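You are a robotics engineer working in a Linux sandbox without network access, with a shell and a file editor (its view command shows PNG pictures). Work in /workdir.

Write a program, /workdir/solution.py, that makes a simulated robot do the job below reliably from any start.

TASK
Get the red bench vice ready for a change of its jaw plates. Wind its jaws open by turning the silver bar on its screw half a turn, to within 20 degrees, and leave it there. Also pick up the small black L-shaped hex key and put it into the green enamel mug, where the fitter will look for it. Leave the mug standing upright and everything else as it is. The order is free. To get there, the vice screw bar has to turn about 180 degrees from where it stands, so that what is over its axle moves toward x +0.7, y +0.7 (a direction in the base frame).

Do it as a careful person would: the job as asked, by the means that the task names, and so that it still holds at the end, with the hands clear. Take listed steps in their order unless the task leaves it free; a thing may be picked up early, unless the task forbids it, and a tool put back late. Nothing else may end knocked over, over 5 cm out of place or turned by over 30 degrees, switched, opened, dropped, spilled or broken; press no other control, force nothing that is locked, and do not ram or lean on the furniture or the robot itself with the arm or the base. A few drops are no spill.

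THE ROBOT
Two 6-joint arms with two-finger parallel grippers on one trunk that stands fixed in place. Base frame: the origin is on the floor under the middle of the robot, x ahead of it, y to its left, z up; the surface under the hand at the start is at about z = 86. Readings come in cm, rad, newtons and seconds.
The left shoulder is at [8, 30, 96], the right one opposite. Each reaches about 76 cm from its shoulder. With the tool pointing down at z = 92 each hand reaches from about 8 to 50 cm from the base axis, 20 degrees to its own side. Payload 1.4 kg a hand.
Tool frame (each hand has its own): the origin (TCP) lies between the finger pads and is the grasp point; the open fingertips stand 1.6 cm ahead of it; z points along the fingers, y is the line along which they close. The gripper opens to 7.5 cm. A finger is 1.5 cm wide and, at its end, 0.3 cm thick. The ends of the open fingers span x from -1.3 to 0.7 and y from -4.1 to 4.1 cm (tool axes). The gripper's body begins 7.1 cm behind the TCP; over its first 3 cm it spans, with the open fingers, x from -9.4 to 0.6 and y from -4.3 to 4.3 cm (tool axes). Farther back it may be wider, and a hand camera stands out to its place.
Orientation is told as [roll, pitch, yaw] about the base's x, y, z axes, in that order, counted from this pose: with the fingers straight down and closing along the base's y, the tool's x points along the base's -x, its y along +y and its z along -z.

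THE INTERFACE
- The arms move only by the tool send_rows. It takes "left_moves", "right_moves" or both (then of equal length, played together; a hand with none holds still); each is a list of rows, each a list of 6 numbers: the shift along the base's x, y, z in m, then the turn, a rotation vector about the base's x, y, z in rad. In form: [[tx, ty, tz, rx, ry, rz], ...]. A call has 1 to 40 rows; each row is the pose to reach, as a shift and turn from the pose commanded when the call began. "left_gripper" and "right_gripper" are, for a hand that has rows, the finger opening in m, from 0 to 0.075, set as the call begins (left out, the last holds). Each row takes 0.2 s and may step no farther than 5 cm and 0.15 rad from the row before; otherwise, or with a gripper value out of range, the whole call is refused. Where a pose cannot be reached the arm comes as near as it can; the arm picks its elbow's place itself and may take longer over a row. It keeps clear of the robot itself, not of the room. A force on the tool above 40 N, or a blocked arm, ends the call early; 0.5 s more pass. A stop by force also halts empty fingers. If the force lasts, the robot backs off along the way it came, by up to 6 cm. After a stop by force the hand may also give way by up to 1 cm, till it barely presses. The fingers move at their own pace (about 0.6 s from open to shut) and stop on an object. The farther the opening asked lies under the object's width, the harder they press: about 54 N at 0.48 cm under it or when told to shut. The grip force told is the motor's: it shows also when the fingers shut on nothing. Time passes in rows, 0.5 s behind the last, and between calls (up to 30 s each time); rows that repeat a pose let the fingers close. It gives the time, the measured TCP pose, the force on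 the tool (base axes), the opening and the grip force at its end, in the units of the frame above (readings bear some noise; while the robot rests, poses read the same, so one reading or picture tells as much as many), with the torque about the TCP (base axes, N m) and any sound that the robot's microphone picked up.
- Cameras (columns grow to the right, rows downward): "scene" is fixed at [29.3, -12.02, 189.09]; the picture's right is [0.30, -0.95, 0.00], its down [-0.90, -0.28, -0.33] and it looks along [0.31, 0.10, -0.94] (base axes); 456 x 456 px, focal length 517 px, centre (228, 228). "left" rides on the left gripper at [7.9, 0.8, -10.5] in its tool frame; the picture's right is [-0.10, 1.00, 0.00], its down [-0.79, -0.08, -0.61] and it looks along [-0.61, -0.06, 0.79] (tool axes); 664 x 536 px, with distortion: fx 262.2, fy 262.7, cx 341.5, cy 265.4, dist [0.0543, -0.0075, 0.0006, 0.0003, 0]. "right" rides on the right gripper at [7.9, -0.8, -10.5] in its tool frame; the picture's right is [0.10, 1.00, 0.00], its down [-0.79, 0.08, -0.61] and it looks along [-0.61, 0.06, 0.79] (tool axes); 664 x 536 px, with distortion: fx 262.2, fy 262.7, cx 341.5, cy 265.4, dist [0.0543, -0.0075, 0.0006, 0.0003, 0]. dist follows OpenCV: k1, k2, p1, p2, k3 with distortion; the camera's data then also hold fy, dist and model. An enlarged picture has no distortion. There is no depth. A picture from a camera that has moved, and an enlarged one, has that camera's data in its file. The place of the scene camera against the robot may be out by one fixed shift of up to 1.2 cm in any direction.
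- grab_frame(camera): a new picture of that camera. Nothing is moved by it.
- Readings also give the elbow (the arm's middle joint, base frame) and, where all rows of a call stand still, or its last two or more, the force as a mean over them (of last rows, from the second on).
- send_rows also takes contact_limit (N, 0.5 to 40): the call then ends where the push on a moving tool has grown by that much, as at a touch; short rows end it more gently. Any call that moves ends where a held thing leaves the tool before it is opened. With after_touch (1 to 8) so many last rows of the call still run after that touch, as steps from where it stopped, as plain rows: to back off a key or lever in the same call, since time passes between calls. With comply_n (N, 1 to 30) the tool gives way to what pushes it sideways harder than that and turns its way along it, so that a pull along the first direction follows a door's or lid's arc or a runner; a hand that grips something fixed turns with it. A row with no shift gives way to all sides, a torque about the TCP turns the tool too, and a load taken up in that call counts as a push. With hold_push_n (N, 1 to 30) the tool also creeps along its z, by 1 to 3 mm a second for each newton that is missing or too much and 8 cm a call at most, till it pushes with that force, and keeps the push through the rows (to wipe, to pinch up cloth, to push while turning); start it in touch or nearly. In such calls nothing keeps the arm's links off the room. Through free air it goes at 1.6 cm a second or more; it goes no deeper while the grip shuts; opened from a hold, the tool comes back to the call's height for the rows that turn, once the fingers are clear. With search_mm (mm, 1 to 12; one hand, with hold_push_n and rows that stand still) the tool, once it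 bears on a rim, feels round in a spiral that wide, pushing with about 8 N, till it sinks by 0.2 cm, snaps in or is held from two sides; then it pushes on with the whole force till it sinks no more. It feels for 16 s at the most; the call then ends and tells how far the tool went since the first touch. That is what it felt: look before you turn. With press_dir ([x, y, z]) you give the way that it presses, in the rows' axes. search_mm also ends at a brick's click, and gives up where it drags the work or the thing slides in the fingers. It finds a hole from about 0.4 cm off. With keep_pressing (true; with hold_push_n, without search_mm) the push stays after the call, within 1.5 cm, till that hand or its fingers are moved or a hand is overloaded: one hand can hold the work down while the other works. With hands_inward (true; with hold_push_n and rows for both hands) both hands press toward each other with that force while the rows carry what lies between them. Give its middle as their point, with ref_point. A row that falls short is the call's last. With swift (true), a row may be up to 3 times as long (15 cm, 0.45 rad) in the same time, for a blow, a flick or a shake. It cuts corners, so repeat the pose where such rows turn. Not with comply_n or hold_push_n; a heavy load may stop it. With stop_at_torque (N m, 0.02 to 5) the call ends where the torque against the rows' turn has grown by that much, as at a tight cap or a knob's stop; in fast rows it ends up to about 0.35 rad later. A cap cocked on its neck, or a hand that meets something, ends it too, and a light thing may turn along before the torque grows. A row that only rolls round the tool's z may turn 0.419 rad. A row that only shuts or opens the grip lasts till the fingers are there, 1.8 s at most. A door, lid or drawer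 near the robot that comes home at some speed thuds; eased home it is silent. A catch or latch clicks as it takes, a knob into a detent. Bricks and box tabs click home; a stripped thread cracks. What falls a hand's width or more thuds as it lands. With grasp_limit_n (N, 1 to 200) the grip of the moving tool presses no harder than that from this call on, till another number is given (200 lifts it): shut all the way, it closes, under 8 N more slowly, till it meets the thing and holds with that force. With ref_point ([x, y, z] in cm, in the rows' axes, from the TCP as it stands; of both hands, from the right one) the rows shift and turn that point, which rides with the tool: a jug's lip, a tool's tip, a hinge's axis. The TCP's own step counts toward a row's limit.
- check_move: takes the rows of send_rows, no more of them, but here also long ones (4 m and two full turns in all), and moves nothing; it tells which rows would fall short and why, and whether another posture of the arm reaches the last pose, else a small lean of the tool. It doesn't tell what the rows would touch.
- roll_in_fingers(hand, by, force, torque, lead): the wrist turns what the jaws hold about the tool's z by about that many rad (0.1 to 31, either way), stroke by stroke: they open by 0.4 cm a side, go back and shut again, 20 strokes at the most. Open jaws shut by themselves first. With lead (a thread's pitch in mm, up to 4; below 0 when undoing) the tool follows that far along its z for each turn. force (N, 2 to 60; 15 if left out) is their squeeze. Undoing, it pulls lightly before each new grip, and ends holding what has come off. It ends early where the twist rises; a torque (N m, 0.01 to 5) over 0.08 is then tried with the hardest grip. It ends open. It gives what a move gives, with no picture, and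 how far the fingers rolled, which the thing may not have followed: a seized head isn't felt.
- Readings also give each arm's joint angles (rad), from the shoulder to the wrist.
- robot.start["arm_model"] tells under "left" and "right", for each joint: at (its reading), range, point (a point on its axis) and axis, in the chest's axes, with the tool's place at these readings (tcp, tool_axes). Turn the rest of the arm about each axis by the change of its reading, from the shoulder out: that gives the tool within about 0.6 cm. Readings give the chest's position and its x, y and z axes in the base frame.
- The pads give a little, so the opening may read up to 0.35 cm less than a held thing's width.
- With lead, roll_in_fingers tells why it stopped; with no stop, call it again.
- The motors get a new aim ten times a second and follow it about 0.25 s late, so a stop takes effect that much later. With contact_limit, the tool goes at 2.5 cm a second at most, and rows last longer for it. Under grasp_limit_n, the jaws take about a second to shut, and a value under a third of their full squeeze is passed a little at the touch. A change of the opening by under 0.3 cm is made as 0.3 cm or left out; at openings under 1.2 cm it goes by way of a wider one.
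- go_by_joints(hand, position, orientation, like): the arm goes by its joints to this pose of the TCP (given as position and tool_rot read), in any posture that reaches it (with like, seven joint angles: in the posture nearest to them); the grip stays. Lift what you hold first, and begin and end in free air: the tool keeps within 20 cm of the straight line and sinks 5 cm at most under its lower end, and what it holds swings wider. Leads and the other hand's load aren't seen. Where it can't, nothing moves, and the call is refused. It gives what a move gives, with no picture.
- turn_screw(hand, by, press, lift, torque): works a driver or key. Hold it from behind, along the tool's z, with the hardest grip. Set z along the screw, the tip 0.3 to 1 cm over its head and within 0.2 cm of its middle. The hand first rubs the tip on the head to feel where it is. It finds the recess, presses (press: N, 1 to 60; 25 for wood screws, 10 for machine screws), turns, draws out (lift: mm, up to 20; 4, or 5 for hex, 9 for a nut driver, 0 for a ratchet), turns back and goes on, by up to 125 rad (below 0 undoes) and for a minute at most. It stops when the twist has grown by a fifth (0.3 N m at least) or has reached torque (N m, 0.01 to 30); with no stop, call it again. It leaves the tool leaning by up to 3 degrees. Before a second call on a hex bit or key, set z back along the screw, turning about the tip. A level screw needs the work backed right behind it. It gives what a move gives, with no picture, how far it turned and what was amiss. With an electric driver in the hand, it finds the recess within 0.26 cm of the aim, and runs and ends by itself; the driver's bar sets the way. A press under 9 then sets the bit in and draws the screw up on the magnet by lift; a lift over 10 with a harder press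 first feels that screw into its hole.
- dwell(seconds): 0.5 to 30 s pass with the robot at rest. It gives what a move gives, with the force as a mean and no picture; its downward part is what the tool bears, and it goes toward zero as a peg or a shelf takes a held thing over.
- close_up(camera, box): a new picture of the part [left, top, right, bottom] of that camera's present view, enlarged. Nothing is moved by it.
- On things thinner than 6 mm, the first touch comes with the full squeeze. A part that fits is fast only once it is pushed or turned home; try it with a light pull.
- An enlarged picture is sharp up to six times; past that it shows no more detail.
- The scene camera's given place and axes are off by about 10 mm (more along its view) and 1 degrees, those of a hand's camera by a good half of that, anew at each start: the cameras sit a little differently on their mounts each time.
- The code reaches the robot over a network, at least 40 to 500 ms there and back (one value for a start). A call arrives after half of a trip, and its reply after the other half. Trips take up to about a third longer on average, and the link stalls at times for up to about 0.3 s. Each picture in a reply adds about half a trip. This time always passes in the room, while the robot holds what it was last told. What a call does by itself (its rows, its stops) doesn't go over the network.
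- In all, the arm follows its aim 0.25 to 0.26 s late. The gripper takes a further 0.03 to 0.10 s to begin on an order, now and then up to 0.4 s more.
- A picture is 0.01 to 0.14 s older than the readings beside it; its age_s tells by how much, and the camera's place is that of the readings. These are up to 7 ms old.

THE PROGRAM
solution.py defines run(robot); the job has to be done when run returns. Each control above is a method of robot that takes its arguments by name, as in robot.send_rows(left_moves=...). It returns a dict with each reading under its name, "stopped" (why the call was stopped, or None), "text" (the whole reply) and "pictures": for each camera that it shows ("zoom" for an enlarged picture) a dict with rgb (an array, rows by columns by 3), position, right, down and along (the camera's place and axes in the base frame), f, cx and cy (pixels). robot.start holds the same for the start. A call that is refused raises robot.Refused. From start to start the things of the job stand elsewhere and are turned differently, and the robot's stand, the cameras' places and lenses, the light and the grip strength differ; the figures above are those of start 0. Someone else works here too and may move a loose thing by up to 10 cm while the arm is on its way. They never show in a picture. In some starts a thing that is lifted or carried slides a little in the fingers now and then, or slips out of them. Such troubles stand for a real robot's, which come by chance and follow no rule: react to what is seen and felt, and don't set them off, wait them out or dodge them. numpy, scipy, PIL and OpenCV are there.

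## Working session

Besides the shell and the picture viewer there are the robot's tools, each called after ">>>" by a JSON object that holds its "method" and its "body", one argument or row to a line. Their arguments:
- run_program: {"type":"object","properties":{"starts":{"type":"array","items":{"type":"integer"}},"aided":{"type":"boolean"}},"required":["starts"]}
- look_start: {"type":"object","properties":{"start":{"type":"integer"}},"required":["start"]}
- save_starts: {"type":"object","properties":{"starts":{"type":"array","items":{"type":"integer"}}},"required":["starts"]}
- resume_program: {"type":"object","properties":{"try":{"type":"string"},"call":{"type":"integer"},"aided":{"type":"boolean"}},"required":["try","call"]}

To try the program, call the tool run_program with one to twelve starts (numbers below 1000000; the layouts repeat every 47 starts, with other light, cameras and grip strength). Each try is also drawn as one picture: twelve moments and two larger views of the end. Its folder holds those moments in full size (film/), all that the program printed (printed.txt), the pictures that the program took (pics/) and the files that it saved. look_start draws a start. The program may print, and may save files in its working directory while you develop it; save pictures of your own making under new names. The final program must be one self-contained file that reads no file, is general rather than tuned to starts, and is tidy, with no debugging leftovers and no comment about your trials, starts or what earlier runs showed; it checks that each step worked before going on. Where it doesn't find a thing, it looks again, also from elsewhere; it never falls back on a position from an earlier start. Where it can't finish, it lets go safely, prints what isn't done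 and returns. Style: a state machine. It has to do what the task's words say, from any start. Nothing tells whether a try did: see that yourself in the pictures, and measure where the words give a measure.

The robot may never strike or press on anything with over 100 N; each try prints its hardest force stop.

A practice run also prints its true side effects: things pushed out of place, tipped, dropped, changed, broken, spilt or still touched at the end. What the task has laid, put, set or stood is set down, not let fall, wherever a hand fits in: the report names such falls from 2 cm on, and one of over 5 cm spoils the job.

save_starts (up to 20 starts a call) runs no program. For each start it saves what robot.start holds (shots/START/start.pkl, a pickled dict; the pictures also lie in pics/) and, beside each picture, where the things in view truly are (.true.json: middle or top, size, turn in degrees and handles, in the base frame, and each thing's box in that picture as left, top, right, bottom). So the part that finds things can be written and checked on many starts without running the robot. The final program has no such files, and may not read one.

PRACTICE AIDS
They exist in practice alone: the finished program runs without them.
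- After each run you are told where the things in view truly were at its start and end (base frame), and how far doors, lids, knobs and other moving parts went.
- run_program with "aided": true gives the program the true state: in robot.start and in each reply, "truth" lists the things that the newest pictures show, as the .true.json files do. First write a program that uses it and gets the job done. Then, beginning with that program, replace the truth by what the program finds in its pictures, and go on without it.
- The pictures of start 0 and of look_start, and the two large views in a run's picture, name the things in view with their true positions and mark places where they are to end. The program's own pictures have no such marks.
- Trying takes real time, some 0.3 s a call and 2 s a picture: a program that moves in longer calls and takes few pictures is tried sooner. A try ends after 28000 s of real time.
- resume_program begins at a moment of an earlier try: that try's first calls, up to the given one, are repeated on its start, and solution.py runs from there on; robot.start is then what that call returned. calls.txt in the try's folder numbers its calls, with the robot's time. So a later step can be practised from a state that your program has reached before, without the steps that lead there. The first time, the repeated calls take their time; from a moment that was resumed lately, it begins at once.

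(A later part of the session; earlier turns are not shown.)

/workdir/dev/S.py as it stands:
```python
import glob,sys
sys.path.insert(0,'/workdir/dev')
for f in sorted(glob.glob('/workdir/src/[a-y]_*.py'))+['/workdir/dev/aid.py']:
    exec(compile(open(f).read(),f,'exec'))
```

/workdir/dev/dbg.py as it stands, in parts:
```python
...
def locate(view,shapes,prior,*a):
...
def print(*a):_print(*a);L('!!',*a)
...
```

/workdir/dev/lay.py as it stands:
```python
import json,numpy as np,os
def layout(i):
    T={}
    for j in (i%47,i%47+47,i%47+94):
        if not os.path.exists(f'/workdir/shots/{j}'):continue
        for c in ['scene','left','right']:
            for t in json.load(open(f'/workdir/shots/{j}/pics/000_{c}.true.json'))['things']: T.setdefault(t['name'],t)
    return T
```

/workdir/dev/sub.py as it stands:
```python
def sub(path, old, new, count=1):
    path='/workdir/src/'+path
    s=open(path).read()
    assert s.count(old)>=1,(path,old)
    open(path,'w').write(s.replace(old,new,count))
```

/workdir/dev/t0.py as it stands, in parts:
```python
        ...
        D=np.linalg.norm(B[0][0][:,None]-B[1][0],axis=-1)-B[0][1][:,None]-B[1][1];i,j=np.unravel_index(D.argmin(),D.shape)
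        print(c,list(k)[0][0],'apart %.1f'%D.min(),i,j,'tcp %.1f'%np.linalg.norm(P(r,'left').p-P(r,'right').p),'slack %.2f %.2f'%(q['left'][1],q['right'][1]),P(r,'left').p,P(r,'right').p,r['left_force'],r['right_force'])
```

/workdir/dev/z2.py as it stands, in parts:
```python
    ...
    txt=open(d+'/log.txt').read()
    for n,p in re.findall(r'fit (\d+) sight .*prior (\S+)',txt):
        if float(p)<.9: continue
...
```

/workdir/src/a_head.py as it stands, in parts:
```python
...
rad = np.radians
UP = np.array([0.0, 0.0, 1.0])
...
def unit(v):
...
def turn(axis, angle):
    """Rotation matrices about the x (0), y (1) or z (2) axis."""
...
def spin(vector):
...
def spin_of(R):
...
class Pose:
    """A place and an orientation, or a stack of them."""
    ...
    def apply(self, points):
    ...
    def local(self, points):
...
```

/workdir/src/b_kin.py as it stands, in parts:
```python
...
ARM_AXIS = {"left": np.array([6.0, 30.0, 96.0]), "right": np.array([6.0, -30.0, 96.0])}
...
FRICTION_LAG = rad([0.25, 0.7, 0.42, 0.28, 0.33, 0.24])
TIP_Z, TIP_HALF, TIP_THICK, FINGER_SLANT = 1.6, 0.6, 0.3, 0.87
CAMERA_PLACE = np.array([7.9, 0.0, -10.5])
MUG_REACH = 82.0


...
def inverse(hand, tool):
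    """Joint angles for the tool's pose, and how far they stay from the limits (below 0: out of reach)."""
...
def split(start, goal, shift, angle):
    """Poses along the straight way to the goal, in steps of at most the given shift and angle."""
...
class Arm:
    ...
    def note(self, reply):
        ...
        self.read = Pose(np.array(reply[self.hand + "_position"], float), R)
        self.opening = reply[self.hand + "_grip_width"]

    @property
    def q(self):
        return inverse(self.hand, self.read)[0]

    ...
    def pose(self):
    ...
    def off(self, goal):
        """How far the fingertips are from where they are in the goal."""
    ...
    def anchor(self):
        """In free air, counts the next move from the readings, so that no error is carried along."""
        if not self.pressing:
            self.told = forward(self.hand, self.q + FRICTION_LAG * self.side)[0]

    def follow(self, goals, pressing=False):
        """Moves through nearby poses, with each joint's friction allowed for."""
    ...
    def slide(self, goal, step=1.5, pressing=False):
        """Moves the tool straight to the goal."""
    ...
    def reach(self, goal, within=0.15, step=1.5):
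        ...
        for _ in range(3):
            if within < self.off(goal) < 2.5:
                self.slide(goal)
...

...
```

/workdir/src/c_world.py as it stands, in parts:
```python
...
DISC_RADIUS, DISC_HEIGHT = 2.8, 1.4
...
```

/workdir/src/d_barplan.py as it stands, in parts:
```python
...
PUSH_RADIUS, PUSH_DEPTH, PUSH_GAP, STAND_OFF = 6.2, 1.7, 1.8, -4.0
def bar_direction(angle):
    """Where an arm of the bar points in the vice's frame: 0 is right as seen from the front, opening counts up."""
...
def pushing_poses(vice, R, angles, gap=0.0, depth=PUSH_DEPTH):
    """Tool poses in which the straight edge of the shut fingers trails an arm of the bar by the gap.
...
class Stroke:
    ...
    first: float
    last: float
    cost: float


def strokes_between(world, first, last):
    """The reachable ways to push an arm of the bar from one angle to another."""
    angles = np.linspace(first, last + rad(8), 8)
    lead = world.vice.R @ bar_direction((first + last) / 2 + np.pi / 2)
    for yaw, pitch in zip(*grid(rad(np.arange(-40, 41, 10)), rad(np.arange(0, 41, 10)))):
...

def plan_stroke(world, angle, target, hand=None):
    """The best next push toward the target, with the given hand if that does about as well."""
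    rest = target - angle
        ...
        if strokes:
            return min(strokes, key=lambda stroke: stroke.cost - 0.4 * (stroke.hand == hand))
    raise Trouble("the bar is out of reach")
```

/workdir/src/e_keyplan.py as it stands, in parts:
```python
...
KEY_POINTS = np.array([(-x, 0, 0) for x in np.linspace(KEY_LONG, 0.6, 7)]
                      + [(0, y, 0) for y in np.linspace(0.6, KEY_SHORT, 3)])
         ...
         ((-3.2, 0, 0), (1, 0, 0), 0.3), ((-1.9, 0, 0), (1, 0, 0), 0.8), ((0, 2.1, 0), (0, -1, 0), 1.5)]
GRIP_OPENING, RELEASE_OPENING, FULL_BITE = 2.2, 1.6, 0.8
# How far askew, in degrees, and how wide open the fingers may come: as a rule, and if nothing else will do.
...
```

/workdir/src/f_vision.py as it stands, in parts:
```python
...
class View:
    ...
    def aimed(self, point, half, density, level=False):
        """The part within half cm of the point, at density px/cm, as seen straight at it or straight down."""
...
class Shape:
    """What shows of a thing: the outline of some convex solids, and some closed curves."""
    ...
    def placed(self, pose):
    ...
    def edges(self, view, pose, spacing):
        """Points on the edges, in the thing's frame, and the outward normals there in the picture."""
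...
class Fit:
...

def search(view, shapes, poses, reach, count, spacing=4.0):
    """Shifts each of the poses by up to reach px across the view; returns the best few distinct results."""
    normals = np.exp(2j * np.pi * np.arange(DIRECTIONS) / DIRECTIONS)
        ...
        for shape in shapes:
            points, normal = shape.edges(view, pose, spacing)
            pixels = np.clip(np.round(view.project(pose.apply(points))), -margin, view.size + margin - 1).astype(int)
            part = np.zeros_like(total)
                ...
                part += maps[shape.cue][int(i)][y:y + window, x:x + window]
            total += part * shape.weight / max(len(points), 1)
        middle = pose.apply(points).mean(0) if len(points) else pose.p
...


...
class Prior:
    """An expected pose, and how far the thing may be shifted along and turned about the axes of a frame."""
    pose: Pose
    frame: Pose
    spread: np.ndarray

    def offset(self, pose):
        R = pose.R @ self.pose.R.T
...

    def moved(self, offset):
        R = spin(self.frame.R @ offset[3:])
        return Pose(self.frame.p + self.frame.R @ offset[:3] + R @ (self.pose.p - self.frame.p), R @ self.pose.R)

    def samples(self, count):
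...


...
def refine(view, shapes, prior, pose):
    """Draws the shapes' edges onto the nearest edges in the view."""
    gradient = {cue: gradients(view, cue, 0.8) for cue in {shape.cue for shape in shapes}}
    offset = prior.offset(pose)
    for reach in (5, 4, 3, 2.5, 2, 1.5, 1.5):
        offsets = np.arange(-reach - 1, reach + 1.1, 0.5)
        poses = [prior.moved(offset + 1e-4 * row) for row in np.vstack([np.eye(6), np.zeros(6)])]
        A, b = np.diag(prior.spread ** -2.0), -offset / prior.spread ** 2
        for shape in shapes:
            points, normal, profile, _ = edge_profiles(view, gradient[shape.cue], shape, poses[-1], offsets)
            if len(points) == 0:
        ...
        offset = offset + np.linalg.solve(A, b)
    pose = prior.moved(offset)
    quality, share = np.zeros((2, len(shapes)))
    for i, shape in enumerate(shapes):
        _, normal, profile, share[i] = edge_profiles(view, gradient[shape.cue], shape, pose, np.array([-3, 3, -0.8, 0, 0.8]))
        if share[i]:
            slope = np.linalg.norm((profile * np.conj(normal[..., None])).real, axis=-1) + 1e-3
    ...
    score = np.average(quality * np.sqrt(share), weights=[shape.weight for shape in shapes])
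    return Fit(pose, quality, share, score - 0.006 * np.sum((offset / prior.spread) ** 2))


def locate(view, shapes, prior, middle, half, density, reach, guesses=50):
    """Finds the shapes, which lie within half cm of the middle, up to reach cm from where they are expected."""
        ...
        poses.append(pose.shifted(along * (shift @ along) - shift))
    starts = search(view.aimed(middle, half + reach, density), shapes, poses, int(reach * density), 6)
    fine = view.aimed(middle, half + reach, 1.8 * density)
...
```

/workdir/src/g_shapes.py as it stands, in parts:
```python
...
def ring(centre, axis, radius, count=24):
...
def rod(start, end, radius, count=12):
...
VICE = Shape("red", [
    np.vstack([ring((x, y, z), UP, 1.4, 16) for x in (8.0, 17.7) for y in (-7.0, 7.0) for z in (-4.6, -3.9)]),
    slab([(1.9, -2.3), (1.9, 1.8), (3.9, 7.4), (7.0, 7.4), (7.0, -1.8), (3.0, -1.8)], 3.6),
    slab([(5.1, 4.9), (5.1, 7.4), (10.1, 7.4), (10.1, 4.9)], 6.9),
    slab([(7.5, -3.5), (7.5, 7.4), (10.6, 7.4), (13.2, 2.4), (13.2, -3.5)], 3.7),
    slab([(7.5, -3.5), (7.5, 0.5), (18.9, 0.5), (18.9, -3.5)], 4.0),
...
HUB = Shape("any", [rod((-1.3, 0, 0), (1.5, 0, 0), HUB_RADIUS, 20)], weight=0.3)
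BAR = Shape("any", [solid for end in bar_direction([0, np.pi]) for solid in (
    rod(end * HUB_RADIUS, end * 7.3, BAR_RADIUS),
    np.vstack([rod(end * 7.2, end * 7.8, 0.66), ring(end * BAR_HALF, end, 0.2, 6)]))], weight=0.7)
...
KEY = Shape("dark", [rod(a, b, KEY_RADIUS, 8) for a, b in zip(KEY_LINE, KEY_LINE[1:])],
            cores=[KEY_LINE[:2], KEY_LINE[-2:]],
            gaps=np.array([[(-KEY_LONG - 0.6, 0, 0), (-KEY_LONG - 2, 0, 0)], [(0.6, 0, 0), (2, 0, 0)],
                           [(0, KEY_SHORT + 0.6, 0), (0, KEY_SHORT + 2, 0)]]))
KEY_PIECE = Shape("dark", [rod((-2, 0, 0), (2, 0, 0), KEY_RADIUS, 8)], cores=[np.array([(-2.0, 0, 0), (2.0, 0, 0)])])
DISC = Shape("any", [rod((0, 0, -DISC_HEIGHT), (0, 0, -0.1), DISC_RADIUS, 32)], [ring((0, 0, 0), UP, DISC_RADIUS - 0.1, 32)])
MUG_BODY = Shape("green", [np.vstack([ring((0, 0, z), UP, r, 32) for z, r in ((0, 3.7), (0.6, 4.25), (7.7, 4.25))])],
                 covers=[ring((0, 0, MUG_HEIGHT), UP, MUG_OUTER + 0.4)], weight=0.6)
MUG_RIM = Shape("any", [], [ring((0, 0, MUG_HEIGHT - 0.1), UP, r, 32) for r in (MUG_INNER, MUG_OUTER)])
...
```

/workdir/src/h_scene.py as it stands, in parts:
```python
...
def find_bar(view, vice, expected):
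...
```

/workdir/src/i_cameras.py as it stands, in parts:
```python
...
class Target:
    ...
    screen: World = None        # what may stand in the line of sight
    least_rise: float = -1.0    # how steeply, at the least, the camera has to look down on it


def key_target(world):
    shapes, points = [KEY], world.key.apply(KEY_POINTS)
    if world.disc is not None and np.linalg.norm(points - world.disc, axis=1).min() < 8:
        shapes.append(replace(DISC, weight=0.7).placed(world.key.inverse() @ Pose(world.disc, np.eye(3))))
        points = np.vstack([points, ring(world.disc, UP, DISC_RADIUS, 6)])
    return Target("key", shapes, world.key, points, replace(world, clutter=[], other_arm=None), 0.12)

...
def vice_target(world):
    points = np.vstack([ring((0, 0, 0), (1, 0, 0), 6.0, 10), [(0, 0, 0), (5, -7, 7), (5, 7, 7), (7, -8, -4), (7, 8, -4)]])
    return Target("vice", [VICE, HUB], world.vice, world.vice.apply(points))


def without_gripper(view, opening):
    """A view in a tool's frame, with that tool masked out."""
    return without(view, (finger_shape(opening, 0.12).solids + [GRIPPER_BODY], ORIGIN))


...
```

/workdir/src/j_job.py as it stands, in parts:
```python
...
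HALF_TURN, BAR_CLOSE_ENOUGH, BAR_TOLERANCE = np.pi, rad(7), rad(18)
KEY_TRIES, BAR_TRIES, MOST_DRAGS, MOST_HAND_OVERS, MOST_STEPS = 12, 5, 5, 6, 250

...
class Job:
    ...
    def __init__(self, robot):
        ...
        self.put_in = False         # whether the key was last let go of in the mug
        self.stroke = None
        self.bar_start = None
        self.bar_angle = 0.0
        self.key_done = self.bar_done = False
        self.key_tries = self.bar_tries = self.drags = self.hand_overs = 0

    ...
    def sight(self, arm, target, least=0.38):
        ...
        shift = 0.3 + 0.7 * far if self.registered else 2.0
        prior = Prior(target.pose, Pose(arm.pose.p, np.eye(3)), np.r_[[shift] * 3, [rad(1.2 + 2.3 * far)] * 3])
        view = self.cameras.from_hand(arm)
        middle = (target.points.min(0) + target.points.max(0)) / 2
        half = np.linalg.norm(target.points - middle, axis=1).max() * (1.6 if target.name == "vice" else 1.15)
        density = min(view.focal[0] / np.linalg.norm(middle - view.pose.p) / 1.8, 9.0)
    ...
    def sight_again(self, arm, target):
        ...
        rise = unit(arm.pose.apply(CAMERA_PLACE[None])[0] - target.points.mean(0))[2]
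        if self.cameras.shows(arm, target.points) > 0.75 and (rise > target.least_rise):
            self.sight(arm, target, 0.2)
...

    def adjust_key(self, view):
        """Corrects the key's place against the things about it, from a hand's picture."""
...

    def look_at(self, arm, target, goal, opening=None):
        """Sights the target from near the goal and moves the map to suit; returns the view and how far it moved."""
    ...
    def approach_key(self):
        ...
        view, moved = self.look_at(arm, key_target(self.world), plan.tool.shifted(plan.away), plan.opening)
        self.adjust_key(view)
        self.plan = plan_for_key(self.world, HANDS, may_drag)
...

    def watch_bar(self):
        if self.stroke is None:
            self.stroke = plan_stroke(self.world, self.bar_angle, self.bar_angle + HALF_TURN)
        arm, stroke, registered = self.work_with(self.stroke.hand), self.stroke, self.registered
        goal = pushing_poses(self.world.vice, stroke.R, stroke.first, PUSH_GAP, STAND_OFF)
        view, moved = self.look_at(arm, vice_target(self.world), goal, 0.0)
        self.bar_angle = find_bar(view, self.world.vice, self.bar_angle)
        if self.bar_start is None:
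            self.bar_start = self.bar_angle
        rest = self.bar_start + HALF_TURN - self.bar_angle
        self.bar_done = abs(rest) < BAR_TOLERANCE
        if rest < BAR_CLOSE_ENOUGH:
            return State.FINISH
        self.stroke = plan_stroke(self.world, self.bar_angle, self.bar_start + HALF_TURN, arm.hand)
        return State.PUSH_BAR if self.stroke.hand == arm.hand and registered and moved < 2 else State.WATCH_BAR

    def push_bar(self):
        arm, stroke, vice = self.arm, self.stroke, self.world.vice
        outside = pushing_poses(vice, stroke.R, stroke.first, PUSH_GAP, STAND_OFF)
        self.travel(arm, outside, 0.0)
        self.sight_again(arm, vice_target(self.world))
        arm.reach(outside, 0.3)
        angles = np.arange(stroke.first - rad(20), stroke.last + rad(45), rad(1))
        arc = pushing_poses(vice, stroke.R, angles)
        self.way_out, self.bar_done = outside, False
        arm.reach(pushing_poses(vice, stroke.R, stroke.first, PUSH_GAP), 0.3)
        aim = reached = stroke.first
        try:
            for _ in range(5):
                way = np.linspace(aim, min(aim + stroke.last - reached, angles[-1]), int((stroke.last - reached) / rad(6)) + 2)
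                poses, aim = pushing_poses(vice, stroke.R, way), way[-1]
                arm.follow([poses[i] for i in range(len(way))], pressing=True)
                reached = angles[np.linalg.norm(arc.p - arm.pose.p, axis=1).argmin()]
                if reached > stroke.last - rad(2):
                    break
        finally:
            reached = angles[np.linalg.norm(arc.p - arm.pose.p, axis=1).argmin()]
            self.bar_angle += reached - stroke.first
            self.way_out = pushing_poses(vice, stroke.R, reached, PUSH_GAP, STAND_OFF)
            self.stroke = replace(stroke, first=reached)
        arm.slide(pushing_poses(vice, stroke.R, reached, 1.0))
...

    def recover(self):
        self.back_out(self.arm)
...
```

View /tmp/t.png

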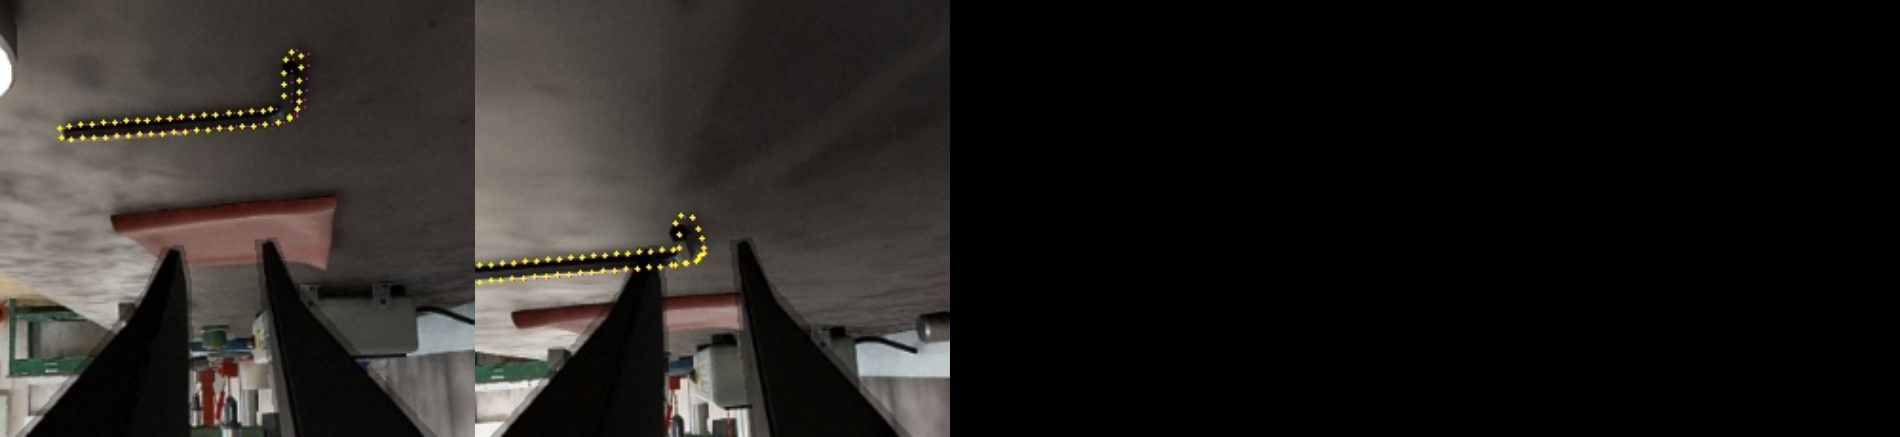

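```bash
cd /workdir/runs; awk '$1>=143 && $1<=150 || $1>=167 && $1<=176' 025_start95/moves.txt | cut -c1-110; grep -A5 "^GRASP" 025_start95/log.txt | grep "arm\|held" | cut -c1-120; cd ../dev; cat > z8.py <<'EOF'
from S import *
import re
txt=open('/workdir/runs/025_start95/log.txt').read()
for blk in txt.split('GRASP_KEY t')[1:]:
    ns=re.findall(r'fit (\d+) sight',blk.split('arm l')[0])
    view,shapes,prior,*a=load('/workdir/runs/025_start95/o%03d.pkl'%int(ns[-1]));shapes[0]=KEY
    f=locate(view,shapes,prior,*a);k=f.pose.inverse()@view.pose
    print(ns,'camera in key frame',k.p,'key R z',prior.pose.R[2],'cam z',(prior.pose@k).p[2])
EOF
python3 z8.py
```

```text
143 t198 l rows 4 last [-0.12  0.37 -2.44] pos [65.16 16.34 89.31] F [-8.2  1.2 -2.1] w 2.21 
144 t199 l rows 2 last [ 0.84 -0.34  0.41] pos [65.95 16.12 89.7 ] F [-9.   2.4 -1. ] w 2.21 
145 t200 l rows 2 last [-0.28  0.07 -0.78] pos [65.77 16.16 88.64] F [-2.6  1.1 -0.4] w 2.21 
146 t201 l rows 2 last [-0.01  0.   -0.3 ] pos [65.78 16.17 88.63] F [-0.9  0.1  1.1] w 2.21 
147 t202 l rows 2 last [-0.01  0.   -0.3 ] pos [65.79 16.17 88.59] F [-1.1 -0.2  2.1] w 2.21 
148 t203 l rows 4 last [0. 0. 0.] pos [65.86 16.23 88.63] F [ 2.5 -1.   2.5] w 0.00 
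149 t205 l rows 5 last [-1.08 -0.46  6.69] pos [64.69 16.2  93.39] F [ 0.8 -0.1 -1.9] w 0.00 
150 t209 l rows 16 last [-39.75  14.     5.59] pos [ 25.11  29.84 100.15] F [-1.7 -0.1 -0.6] w 0.00 
167 t229 l rows 4 last [ 0.5   0.42 -1.9 ] pos [65.41 16.03 89.83] F [0.5 0.  2.4] w 2.21 
170 t232 l rows 2 last [ 0.78  0.06 -0.36] pos [65.99 15.98 88.81] F [-7.4  1.7 -0.4] w 2.21 
171 t233 l rows 2 last [-0.17  0.05 -0.73] pos [65.97 16.   88.64] F [-2.2  0.   1.5] w 2.21 
172 t234 l rows 2 last [-0.01  0.   -0.3 ] pos [66.04 15.95 88.67] F [-0.9 -0.7  0.6] w 2.21 
173 t235 l rows 2 last [-0.01  0.   -0.3 ] pos [66.07 15.92 88.62] F [ 0.6 -0.7  4. ] w 2.21 
174 t236 l rows 4 last [0. 0. 0.] pos [66.31 16.16 88.62] F [-1.7  0.4  1.6] w 0.42 
175 t238 l rows 5 last [ 0.21 -0.5   4.87] pos [65.95 15.87 90.62] F [ 0.9 -0.7 -1.9] w 0.42 
176 t240 l rows 4 last [-1.46 -0.01  3.92] pos [64.58 16.05 94.6 ] F [-1.4  1.  -2.2] w 0.42 
   arm l shift [ 0.24 -0.57 -1.04] twist [ 3.3  4.2 -3.5] scene [ 1.76 -0.7   0.  ] w 0.00 cpu 1
   arm l shift [-0.1  -0.28 -1.01] twist [ 3.5  4.8 -3.2] scene [ 1.44 -0.46  0.  ] w 0.00 cpu 1
   arm l shift [-0.15 -0.36 -0.97] twist [ 3.   4.2 -2.9] scene [ 1.34 -0.21  0.  ] w 0.00 cpu 1
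   fit 55 find_held_key q [0.82] sh [0.7] s 0.68 d [-0.28 -0.01 -0.11] [0.2 4.5 0.6] prior 0.6
   arm l shift [-0.41  0.07 -1.07] twist [ 3.3  3.8 -2.4] scene [ 1.39 -0.11  0.  ] w 0.42 cpu 2
['27', '28', '29'] camera in key frame [ 1.46 16.01  4.16] key R z [ 0.01 -0.    1.  ] cam z 90.44432077995356
['36', '37'] camera in key frame [ 1.19 16.39  5.88] key R z [0.01 0.   1.  ] cam z 92.18937443762175
['44', '45'] camera in key frame [ 1.15 15.45  7.89] key R z [ 0.01 -0.    1.  ] cam z 94.16653182495034
['52', '53', '54'] camera in key frame [ 1.34 16.09  4.27] key R z [ 0.01 -0.    1.  ] cam z 90.54908842597904
```

```bash
cd /workdir/dev; python3 - <<'EOF'
from sub import sub
# loose parts
sub('f_vision.py','''def search(view, shapes, poses, reach, count, spacing=4.0):
    """Shifts each of the poses by up to reach px across the view; returns the best few distinct results."""''','''def search(view, shapes, poses, reach, count, play=0):
    """Shifts each of the poses by up to reach px across the view; returns the best few distinct results.

    The later shapes may lie up to play px off their place by the first.
    """''')
sub('f_vision.py','shape.edges(view, pose, spacing)\n            pixels = np.clip','shape.edges(view, pose, 4.0)\n            pixels = np.clip')
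sub('f_vision.py','''            total += part * shape.weight''','''            if play and shape is not shapes[0]:
                part = cv2.dilate(part, np.ones((2 * play + 1, 2 * play + 1)))
            total += part * shape.weight''')
sub('f_vision.py','''    """An expected pose, and how far the thing may be shifted along and turned about the axes of a frame."""
    pose: Pose
    frame: Pose
    spread: np.ndarray
''','''    """An expected pose, and how far the thing may be shifted along and turned about the axes of a frame."""
    pose: Pose
    frame: Pose
    spread: np.ndarray
    play: float = 1e-3      # how far its later shapes may be shifted along the frame's x and y, against the first
''')
sub('f_vision.py','''    def moved(self, offset):
        R = spin(self.frame.R @ offset[3:])
        return Pose(self.frame.p + self.frame.R @ offset[:3] + R @ (self.pose.p - self.frame.p), R @ self.pose.R)
''','''    def moved(self, offset, loose=False):
        R, shift = spin(self.frame.R @ offset[3:6]), offset[:3] + (np.r_[offset[6:], 0] if loose else 0)
        return Pose(self.frame.p + self.frame.R @ shift + R @ (self.pose.p - self.frame.p), R @ self.pose.R)
''')
sub('f_vision.py','''    offset = prior.offset(pose)
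    for reach in (5,''','''    offset, spread = np.r_[prior.offset(pose), 0, 0], np.r_[prior.spread, prior.play, prior.play]
    for reach in (5,''')
sub('f_vision.py','''        poses = [prior.moved(offset + 1e-4 * row) for row in np.vstack([np.eye(6), np.zeros(6)])]
        A, b = np.diag(prior.spread ** -2.0), -offset / prior.spread ** 2
        for shape in shapes:
''','''        A, b = np.diag(spread ** -2.0), -offset / spread ** 2
        for shape in shapes:
            poses = [prior.moved(offset + 1e-4 * row, shape is not shapes[0]) for row in np.eye(9, 8)]
''')
sub('f_vision.py','''    pose = prior.moved(offset)
    quality, share = np.zeros((2, len(shapes)))
    for i, shape in enumerate(shapes):
''','''    quality, share = np.zeros((2, len(shapes)))
    for i, shape in enumerate(shapes):
        pose = prior.moved(offset, i > 0)
''')
sub('f_vision.py','return Fit(pose, quality, share, score - 0.006 * np.sum((offset / prior.spread) ** 2))','return Fit(prior.moved(offset), quality, share, score - 0.006 * np.sum((offset / spread) ** 2))')
sub('f_vision.py','''    starts = search(view.aimed(middle, half + reach, density), shapes, poses, int(reach * density), 6)''',
'''    coarse = view.aimed(middle, half + reach, density)
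    starts = search(coarse, shapes, poses, int(reach * density), 10, int(1.3 * prior.play * density))''')
sub('f_vision.py','guesses=50','guesses=120')
EOF
cat > z9.py <<'EOF'
from S import *
import re,time
for d in sorted(glob.glob('/workdir/runs/02[45]_*')):
    txt=open(d+'/log.txt').read()
    for n,p in re.findall(r'fit (\d+) sight .*prior (\S+)',txt):
        if float(p)<.9: continue
        view,shapes,prior,*a=load(d+'/o%03d.pkl'%int(n))
        if shapes[0].cue!='dark' or len(shapes)<2:continue
        shapes[0]=KEY
        f=locate(view,shapes,prior,*a);g=locate(view,shapes,replace(prior,play=.3),*a)
        dd=np.linalg.norm(f.pose.apply(prior.pose.local(a[0])[None])-g.pose.apply(prior.pose.local(a[0])[None]))
        print(d[-8:],n,p,f.quality,g.quality,'%.2f %.2f'%(f.score,g.score),'d %.1f'%dd,flush=True) if dd>.25 or g.score<f.score-.02 else print('.',end='')
EOF
python3 z9.py
```

```text
._start36 5 2.0 [0.71 0.77] [0.67 0.75] 0.71 0.68 d 0.1
4_start5 5 2.0 [0.54 0.72] [0.53 0.75] 0.59 0.61 d 0.9
4_start6 5 2.0 [0.78 0.66] [0.77 0.65] 0.72 0.71 d 0.5
.start100 18 2.0 [0.82 0.65] [0.77 0.65] 0.73 0.71 d 0.4
..start101 12 1.0 [0.75 0.77] [0.72 0.76] 0.75 0.71 d 0.4
start102 5 2.0 [0.61 0.67] [0.54 0.77] 0.60 0.61 d 0.8
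start103 5 2.0 [0.96 0.73] [0.97 0.72] 0.86 0.85 d 0.3
start104 5 2.0 [0.79 0.54] [0.74 0.71] 0.66 0.71 d 3.5
start105 5 2.0 [0.98 0.71] [0.97 0.76] 0.85 0.86 d 0.4
_start94 7 2.0 [0.63 0.88] [0.64 0.87] 0.62 0.62 d 0.3
_start95 5 2.0 [0.98 0.69] [0.97 0.72] 0.84 0.84 d 0.3
._start95 17 1.0 [0.79 0.85] [0.82 0.86] 0.81 0.83 d 0.3
_start95 25 1.0 [0.84 0.81] [0.84 0.86] 0.82 0.84 d 0.3
.....
```

```bash
cd /workdir/dev; cat > z10.py <<'EOF'
from S import *
import re,time
Q=[]
for d in sorted(glob.glob('/workdir/runs/02[345]_*')):
    txt=open(d+'/log.txt').read();row=[]
    for n,p in re.findall(r'fit (\d+) sight .*prior (\S+)',txt)[:7]:
        view,shapes,prior,*a=load(d+'/o%03d.pkl'%int(n))
        if shapes[0].cue!='dark' or len(shapes)<2:continue
        shapes[0]=KEY;prior=replace(prior,play=.3)
        f=locate(view,shapes,prior,*a);g=locate(view,[KEY,replace(shapes[1],solids=[])],prior,*a)
        dd=np.linalg.norm(f.pose.apply(prior.pose.local(a[0])[None])-g.pose.apply(prior.pose.local(a[0])[None]))
        row.append('%.2f>%.2f(%.1f)'%(f.quality[1],g.quality[1],dd))
    print(d[14:],*row,flush=True)
EOF
python3 z10.py
```

```text
023_start26 0.77>0.84(0.1) 0.71>0.84(0.7) 0.69>0.83(0.3) 0.75>0.89(0.6) 0.83>0.96(0.0)
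023_start36 0.72>0.83(0.1) 0.73>0.82(0.2) 0.69>0.83(0.0) 0.68>0.81(0.0) 0.67>0.80(0.0) 0.74>0.83(0.8) 0.72>0.85(0.0)
023_start5 0.77>0.86(0.6) 0.77>0.86(0.3) 0.68>0.70(0.4)
023_start6 0.74>0.84(0.9) 0.73>0.79(0.4) 0.74>0.83(0.6) 0.70>0.82(0.6) 0.67>0.78(0.2)
024_start26 0.75>0.86(0.1) 0.77>0.85(0.1) 0.82>0.94(0.3) 0.84>0.95(0.1) 0.82>0.91(0.1) 0.79>0.83(0.3)
024_start36 0.75>0.86(0.3) 0.74>0.81(0.2) 0.74>0.83(0.1) 0.75>0.74(0.4) 0.67>0.63(0.1)
024_start5 0.75>0.86(0.5) 0.76>0.84(0.1) 0.71>0.77(0.3)
024_start6 0.65>0.78(0.9) 0.68>0.80(0.9) 0.66>0.77(0.4) 0.61>0.72(0.4) 0.64>0.66(0.1) 0.65>0.77(0.1) 0.66>0.76(0.3)
025_start100 0.65>0.75(0.3) 0.66>0.79(0.5) 0.72>0.75(0.1) 0.71>0.76(0.1) 0.75>0.72(0.2)
025_start101 0.85>0.86(0.5) 0.95>0.95(0.3) 0.76>0.96(0.7) 0.81>0.96(0.4) 0.78>0.95(0.5) 0.79>0.93(0.5)
025_start102 0.77>0.85(0.3) 0.70>0.83(0.1) 0.71>0.80(0.1) 0.73>0.80(0.2) 0.67>0.78(0.3)
025_start103 0.72>0.83(0.3) 0.71>0.82(0.1) 0.70>0.82(0.0) 0.71>0.82(0.1) 0.65>0.81(0.0)
025_start104 0.71>0.85(0.5) 0.56>0.39(0.2) 0.57>0.41(0.0) 0.47>0.32(0.1) 0.48>0.26(0.0) 0.59>0.41(0.2) 0.58>0.36(0.0)
025_start105 0.76>0.84(0.4) 0.81>0.88(0.1)
025_start94 0.87>0.89(0.5) 0.88>0.88(0.2) 0.89>0.90(0.2) 0.88>0.87(0.2) 0.86>0.85(0.3)
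025_start95 0.72>0.82(0.1) 0.48>0.65(0.1) 0.84>0.94(0.1) 0.84>0.94(0.0) 0.78>0.85(0.1) 0.75>0.83(0.2) 0.86>0.96(0.1)
025_start96 0.70>0.80(0.3) 0.77>0.86(0.2) 0.72>0.83(0.2) 0.66>0.61(0.8) 0.71>0.69(1.1)
025_start97 0.70>0.80(0.1) 0.72>0.80(0.2) 0.73>0.80(0.2) 0.63>0.69(0.2) 0.52>0.62(0.2)
025_start98 0.73>0.72(0.1) 0.67>0.69(0.7) 0.67>0.68(0.1) 0.65>0.67(0.1) 0.66>0.71(0.1)
025_start99 0.74>0.82(0.1) 0.71>0.83(0.2) 0.73>0.84(0.1)
```

```bash
cd /workdir/dev; cat > z11.py <<'EOF'
from S import *
import re,time
R=[]
for d in sorted(glob.glob('/workdir/runs/02[2345]_*')):
    if '104' in d: continue
    txt=open(d+'/log.txt').read();row=[]
    for n,p in re.findall(r'fit (\d+) sight .*prior (\S+)',txt)[:3]:
        view,shapes,prior,*a=load(d+'/o%03d.pkl'%int(n))
        if shapes[0].cue!='dark' or len(shapes)<2:continue
        rg=replace(shapes[1],solids=[]);prior=replace(prior,play=.3)
        g=locate(view,[KEY,rg],prior,*a)
        if g.quality[0]<.65 or g.share.min()<.95:continue
        fine=view.aimed(a[0],a[1]+2,1.8*a[2]);along=unit(a[0]-view.pose.p);o=[]
        for s in (KEY,rg,shapes[1]):
            m=g.pose.apply(s.first_part if s is not KEY else KEY_POINTS).mean(0);pr=Prior(g.pose,Pose(m,np.eye(3)),np.r_[9,9,9,.01,.01,.03])
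            f=refine(fine,[s],pr,g.pose);f=refine(fine,[s],pr,f.pose);o.append(pr.offset(f.pose)[:3]@along/np.linalg.norm(m-view.pose.p)*100)
        R.append(o+[np.linalg.norm(a[0]-view.pose.p),np.degrees(np.arcsin(-along[2]))])
R=np.array(R);print(len(R),'depth %: ring-key',np.percentile(R[:,1]-R[:,0],[10,25,50,75,90]),'full-key',np.percentile(R[:,2]-R[:,0],[10,25,50,75,90]),'dist',np.percentile(R[:,3],[10,50,90]))
for lo,hi in((0,30),(30,42),(42,90)):
    k=(R[:,4]>lo)&(R[:,4]<=hi);print(lo,hi,k.sum(),np.median(R[k,1]-R[k,0]).round(1),np.median(R[k,2]-R[k,0]).round(1))
EOF
python3 z11.py
```

```text
34 depth %: ring-key [-12.    -8.1   -4.24  -1.3   -0.61] full-key [-11.19  -7.42  -2.85  -0.49   0.37] dist [16.57 20.51 26.03]
0 30 15 -6.7 -5.8
30 42 8 -3.2 -1.9
42 90 11 -1.3 -0.4
```

```bash
cd /workdir/dev; python3 - <<'EOF'
from sub import sub
sub('g_shapes.py','''DISC = Shape("any", [rod((0, 0, -DISC_HEIGHT), (0, 0, -0.1), DISC_RADIUS, 32)], [ring((0, 0, 0), UP, DISC_RADIUS - 0.1, 32)])
''','''DISC = Shape("any", [rod((0, 0, -DISC_HEIGHT), (0, 0, -0.1), DISC_RADIUS, 32)], [ring((0, 0, 0), UP, DISC_RADIUS - 0.1, 32)])
DISC_TOP = Shape("any", [], [ring((0, 0, -0.04), UP, DISC_RADIUS - 0.03, 32)], weight=0.7)
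''')
sub('i_cameras.py','replace(DISC, weight=0.7).placed','DISC_TOP.placed')
sub('i_cameras.py','''    least_rise: float = -1.0    # how steeply, at the least, the camera has to look down on it
''','''    least_rise: float = -1.0    # how steeply, at the least, the camera has to look down on it
    least_share: float = 0.75   # how much of it, at the least, has to be in view
    play: float = 1e-3          # how far its later shapes may lie off their place by the first
''')
sub('i_cameras.py','''other_arm=None), 0.12)''','''other_arm=None), 0.12, play=0.3)''')
sub('i_cameras.py','''    return Target("vice", [VICE, HUB], world.vice, world.vice.apply(points))
''','''    return Target("vice", [VICE, HUB], world.vice, world.vice.apply(points))


def bar_target(world, angle):
    bar = BAR.placed(Pose(np.zeros(3), turn(0, -angle)))
    return replace(vice_target(world), name="vice with its bar", shapes=[VICE, HUB, bar], least_share=0.55)
''')
sub('j_job.py','''[rad(1.2 + 2.3 * far)] * 3])
''','''[rad(1.2 + 2.3 * far)] * 3], target.play)
''')
sub('j_job.py','''(1.6 if target.name == "vice" else 1.15)''','''(1.6 if target.shapes[0] is VICE else 1.15)''')
sub('j_job.py','''> 0.75 and (rise > target.least_rise):''','''> target.least_share and rise > target.least_rise:''')
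s=open('/workdir/src/j_job.py').read()
a=s.index('    def adjust_key');b=s.index('    def look_at')
s=s[:a]+'''    def adjust_disc(self, view):
        """Corrects the disc's place against the key's, from a hand's picture."""
        if self.world.disc is not None:
            disc = Pose(self.world.disc, np.eye(3))
            density = min(view.focal[0] / np.linalg.norm(disc.p - view.pose.p) / 1.8, 9.0)
            fit = locate(view, [DISC_TOP], Prior(disc, disc, np.r_[0.4, 0.4, 0.03, rad([1, 1, 1])]), disc.p, 4, density, 0.8, 1)
            self.world.disc = fit.pose.p if fit.score > 0.6 else disc.p

'''+s[b:]
s=s.replace('self.adjust_key(view)','self.adjust_disc(view)')
a=s.index('    def watch_bar');b=s.index('    def recover')
s=s[:a]+'''    def watch_bar(self):
        seen, believed = self.bar_angle, self.bar_angle + self.bar_pushed
        aim = (self.bar_start or 0.0) + HALF_TURN
        if aim - believed > BAR_CLOSE_ENOUGH:
            self.stroke = plan_stroke(self.world, believed, aim, self.stroke)
        arm, stroke, registered = self.work_with(self.stroke.hand), self.stroke, self.registered
        goal = pushing_poses(self.world.vice, stroke.R, stroke.first, PUSH_GAP, STAND_OFF)
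        view, moved = self.look_at(arm, vice_target(self.world), goal, 0.0)
        self.bar_angle, self.bar_pushed = find_bar(view, self.world.vice, (seen + believed) / 2), 0.0
        if self.bar_start is None:
            self.bar_start = self.bar_angle
        rest = self.bar_start + HALF_TURN - self.bar_angle
        self.bar_done = abs(rest) < BAR_TOLERANCE
        if rest < BAR_CLOSE_ENOUGH or self.strokes >= MOST_STROKES:
            return State.FINISH
        self.stroke = plan_stroke(self.world, self.bar_angle, self.bar_start + HALF_TURN, stroke)
        return State.PUSH_BAR if self.stroke.unlike(stroke) < 0.6 and registered and moved < 2 else State.WATCH_BAR

    def push_bar(self):
        arm, stroke, vice = self.arm, self.stroke, self.world.vice
        self.strokes += 1
        self.sight(arm, bar_target(self.world, self.bar_angle), 0.2)
        outside = pushing_poses(vice, stroke.R, stroke.first, PUSH_GAP, STAND_OFF)
        self.travel(arm, outside, 0.0)
        self.sight_again(arm, bar_target(self.world, self.bar_angle))
        arm.reach(outside, 0.3)
        angles = np.arange(stroke.first - rad(20), stroke.last + rad(45), rad(1))
        arc = pushing_poses(vice, stroke.R, angles)
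        self.way_out, self.bar_done = outside, False
        arm.reach(pushing_poses(vice, stroke.R, stroke.first, PUSH_GAP), 0.3)
        aim, depth = stroke.first, PUSH_DEPTH
        try:
            for _ in range(8):
                rest = stroke.last - angles[np.linalg.norm(arc.p - arm.pose.p, axis=1).argmin()]
                if rest < rad(2) or np.linalg.norm(arm.force) > 32:
                    break
                depth -= 0.7 * (arm.force @ vice.R[:, 0] < -14)
                way = np.linspace(aim, min(aim + min(rest, rad(40)), angles[-1]), int(min(rest, rad(40)) / rad(6)) + 2)
                poses, aim = pushing_poses(vice, stroke.R, way, 0.0, depth), way[-1]
                arm.follow([poses[i] for i in range(len(way))], pressing=True)
        finally:
            reached = angles[np.linalg.norm(arc.p - arm.pose.p, axis=1).argmin()]
            self.bar_pushed = max(reached - stroke.first, 0.0)
            self.way_out = pushing_poses(vice, stroke.R, reached, PUSH_GAP, STAND_OFF)
            self.stroke = replace(stroke, first=reached)
        arm.slide(pushing_poses(vice, stroke.R, reached, 1.0, depth))
        self.back_out(arm)
        return State.WATCH_BAR

'''+s[b:]
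open('/workdir/src/j_job.py','w').write(s)
sub('j_job.py','''        self.stroke = None
        self.bar_start = None
        self.bar_angle = 0.0
''','''        self.stroke = None          # the push on the bar that is at hand
        self.bar_start = None       # the bar's angle as it was first seen
        self.bar_angle = 0.0        # its angle as it was last seen
        self.bar_pushed = 0.0       # how far the fingers have gone round with it since
''')
sub('j_job.py','self.drags = self.hand_overs = 0','self.drags = self.hand_overs = self.strokes = 0')
sub('j_job.py','KEY_TRIES, BAR_TRIES, MOST_DRAGS, MOST_HAND_OVERS, MOST_STEPS = 12, 5, 5, 6, 250','KEY_TRIES, BAR_TRIES = 12, 5\nMOST_DRAGS, MOST_HAND_OVERS, MOST_STROKES, MOST_STEPS = 5, 6, 8, 250')
sub('d_barplan.py','''    last: float
    cost: float
''','''    last: float
    cost: float

    def unlike(self, other):
        """How much the arm's posture at the start differs from that of another stroke."""
        swing = np.linalg.norm(bar_direction(self.first) - bar_direction(other.first))
        return np.linalg.norm(spin_of(self.R @ other.R.T)) + 0.3 * swing + 2 * (self.hand != other.hand)
''')
sub('d_barplan.py','''def plan_stroke(world, angle, target, hand=None):
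    """The best next push toward the target, with the given hand if that does about as well."""''','''def plan_stroke(world, angle, target, like):
    """The best next push toward the target, like another one if that does about as well."""''')
sub('d_barplan.py','stroke.cost - 0.4 * (stroke.hand == hand))','stroke.cost + (0.0 if like is None else 0.25 * stroke.unlike(like)))')
sub('b_kin.py','''        self.opening = reply[self.hand + "_grip_width"]
''','''        self.opening = reply[self.hand + "_grip_width"]
        self.force = np.array(reply[self.hand + "_force"], float)
        moment = np.cross(self.read.p - ARM_AXIS[self.hand], self.force) / 100 + reply[self.hand + "_torque"]
        self.bearing = np.linalg.norm(moment) > FRICTION_MOMENT
''')
sub('b_kin.py','''TIP_Z, TIP_HALF''','''FRICTION_MOMENT = 3.5       # N m about the shoulder; more than this means that the hand bears on something
TIP_Z, TIP_HALF''')
sub('b_kin.py','        if not self.pressing:\n','        if not (self.pressing or self.bearing):\n')
sub('b_kin.py','if within < self.off(goal) < 2.5:','if within < self.off(goal) < 2.5 and not self.bearing:')
sub('b_kin.py','MUG_REACH = 82.0\n','')
sub('e_keyplan.py','GRIP_OPENING, RELEASE_OPENING, FULL_BITE = 2.2, 1.6, 0.8','GRIP_OPENING, RELEASE_OPENING, FULL_BITE, MUG_REACH = 2.2, 1.6, 0.8, 85.0')
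EOF
cat > z12.py <<'EOF'
from S import *
for d in sorted(glob.glob('/workdir/runs/025_*')):
    MV=pickle.load(open(d+'/mv.pkl','rb'));x=[]
    for c,k,r,s in MV:
        h='left' if 'left_moves' in k else 'right'
        m=np.linalg.norm(np.cross(np.array(r[h+'_position'])-ARM_AXIS[h],r[h+'_force'])/100+r[h+'_torque']);x.append((m,c,len(k[h+'_moves'])))
    print(d[-8:],np.percentile([m for m,_,_ in x],[50,80]),' '.join('%d/%d:%.1f'%(c,n,m) for m,c,n in x if m>3.2)[:150])
EOF
python3 z12.py
```

```text
start100 [0.77 1.56] 129/13:3.4 243/2:3.7 244/2:4.7 288/2:4.0
start101 [0.95 1.85] 
start102 [0.83 1.44] 
start103 [1.02 1.72] 
start104 [1.02 2.29] 36/4:3.9 37/2:5.3 38/3:6.7 39/3:7.5 69/4:3.6 70/2:4.5 71/2:5.7 72/2:7.3 73/4:6.9 122/20:7.7
start105 [1.15 1.56] 
_start94 [0.96 1.67] 
_start95 [1.05 1.58] 214/2:3.3
_start96 [0.79 1.61] 56/2:4.0
_start97 [1.   1.64] 
_start98 [0.96 1.91] 97/7:3.7 98/5:3.2
_start99 [0.91 1.68] 105/20:4.3 106/7:7.4 107/7:8.5 108/7:8.2 109/7:8.2
```

```bash
cd /workdir/runs; sed -i 's/FRICTION_MOMENT = 3.5 /FRICTION_MOMENT = 3.4 /' ../src/b_kin.py; awk '$1>=102 && $1<=111' 025_start99/moves.txt | cut -c1-110; grep -A30 "^WATCH_BAR t155" 025_start99/log.txt | grep -v "arm " | cut -c1-110; cd ../dev; cat p8.py; cat moved.py | head -20
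```

```text
102 t192 r rows 23 last [ 6.2  -6.74  0.62] pos [45.75 -2.47 99.32] F [-2.4 -0.4  2.3] w 0.00 
103 t194 r rows 2 last [ 0.27 -0.01 -0.13] pos [45.93 -2.53 99.14] F [-4.4 -0.4 -0.4] w 0.00 
104 t195 r rows 6 last [ 3.91  4.22 -2.23] pos [49.89  1.37 96.79] F [-3.5 -2.7  0.2] w 0.00 
105 t200 r rows 20 last [-7.59  7.22 -4.68] pos [43.86  8.34 95.33] F [-5.3 -9.7  7.6] w 0.00 
106 t202 r rows 7 last [ 0.31 -0.43 -3.01] pos [43.91  8.16 94.99] F [-15.9 -21.1  13.9] w 0.00 
107 t204 r rows 7 last [ 0.53 -0.57 -1.55] pos [43.91  8.09 94.85] F [-19.2 -23.8  16.2] w 0.00 
108 t206 r rows 7 last [-0. -0.  0.] pos [43.91  8.09 94.85] F [-18.  -24.   15.6] w 0.00 
109 t208 r rows 7 last [-0. -0. -0.] pos [43.91  8.09 94.85] F [-17.8 -24.   15.5] w 0.00 
110 t210 r rows 5 last [0.45 0.17 9.55] pos [43.57  7.86 96.19] F [-0.4 -1.2 -3. ] w 0.00 
111 t212 r rows 6 last [-3.83 -4.72  1.99] pos [40.11  3.57 98.96] F [ 2.   2.5 -1.9] w 0.00 
WATCH_BAR t155 call 87
   fit 23 sight q [0.6  0.42] sh [1. 1.] s 0.55 d [-0.34 -0.63 -0.21] [ 2.8  1.5 -0.6] prior 1.0
   bar 24 exp 0 got 0.1 true None
PUSH_BAR t162 call 90
WATCH_BAR t179 call 98
   fit 25 sight q [0.74 0.31] sh [1. 1.] s 0.64 d [ 0.15 -0.29 -0.01] [ 0.2 -0.2 -0.2] prior 0.5
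   bar 26 exp 78 got 75.5 true None
PUSH_BAR t186 call 101
WATCH_BAR t212 call 111
   fit 27 sight q [0.63 0.5 ] sh [1. 1.] s 0.60 d [ 0.32 -0.01  0.23] [-0.5  0.5  1.6] prior 1.0
   bar 28 exp 153 got 153.8 true None
PUSH_BAR t216 call 114
   fit 29 sight q [0.85 0.36] sh [1. 1.] s 0.73 d [-1.05 -0.13 -0.04] [ 0.3 -1.  -0.7] prior 1.0
WATCH_BAR t232 call 124
   fit 30 sight q [0.56 0.63] sh [1. 1.] s 0.56 d [0.89 0.38 0.2 ] [-1.8  2.3  0.1] prior 0.7
   bar 31 exp 182 got 182.5 true None
FINISH t236 call 127
!! Done: the key is in the mug and the bar has turned 182 degrees.
from S import *
from moved import moved_worlds
from p3 import chain
import time
k=int(sys.argv[1])
for i,w in moved_worlds(3,range(k,47,2)):
    s='';t=time.time()
    for _ in range(4):
        if grasps_of(w,HANDS,USUAL_WAYS):break
        d=plan_drag(w,HANDS)
        if d is None:s+=' NODRAG skew%d'%len(grasps_of(w,HANDS,LAST_WAYS));break
        k0=w.key;w=replace(w,key=d.path[-1]@d.path[0].inverse()@w.key)
        s+=' drag %s %.0fcm %.0fdeg c%.1f'%(d.hand[0],np.linalg.norm(d.path.p[-1]-d.path.p[0]),np.degrees(wrap(w.key.yaw-k0.yaw)),d.cost)
    if s:print(i,w.vice.local(w.key.apply(KEY_MIDDLE[None])[0])[:2].round(),s,len(grasps_of(w,HANDS,USUAL_WAYS)),'%.0fs'%(time.time()-t),flush=True)
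from S import *
from lay import layout
def moved_worlds(n,layouts=range(47),seed=0):
    for i in layouts:
        T=layout(i);w0=truth_world(T.values());rng=np.random.default_rng(i+100*seed)
        if w0.mug is None or w0.key is None or w0.disc is None: continue
        if 'hardened punch' in T: w0.clutter=[(on_bench(T['hardened punch']['centre']),np.array([1.8,1.8,6.]))]
        if 'shop rag' in T: w0.clutter.append((on_bench(T['shop rag']['centre'],0,w0.vice.yaw),np.array([7.,7,1.8])))
        k=0;w0.key=Pose(w0.key.p,turn(2,w0.key.yaw)@turn(0,0 if w0.key.R[2,2]>0 else np.pi))
        while k<n:
            a=rng.uniform(0,7);mid=w0.key.p+w0.key.R@KEY_MIDDLE
            to=np.r_[mid[:2]+rng.uniform(5,10)*np.array([np.cos(a),np.sin(a)]),BENCH_Z+KEY_RADIUS]
            key=Pose(to,turn(2,rad(rng.uniform(-20,20))))@w0.key.shifted(-mid);P=key.apply(KEY_POINTS)
            if w0.vice.local(P)[:,0].min()<BENCH_EDGE+.5 or w0.distance(P+.5*UP,bench=False,disc=False).min()<.6 or np.linalg.norm((P-w0.disc)[:,:2],axis=1).min()<3.3:continue
            k+=1;yield i,replace(w0,key=key)
```

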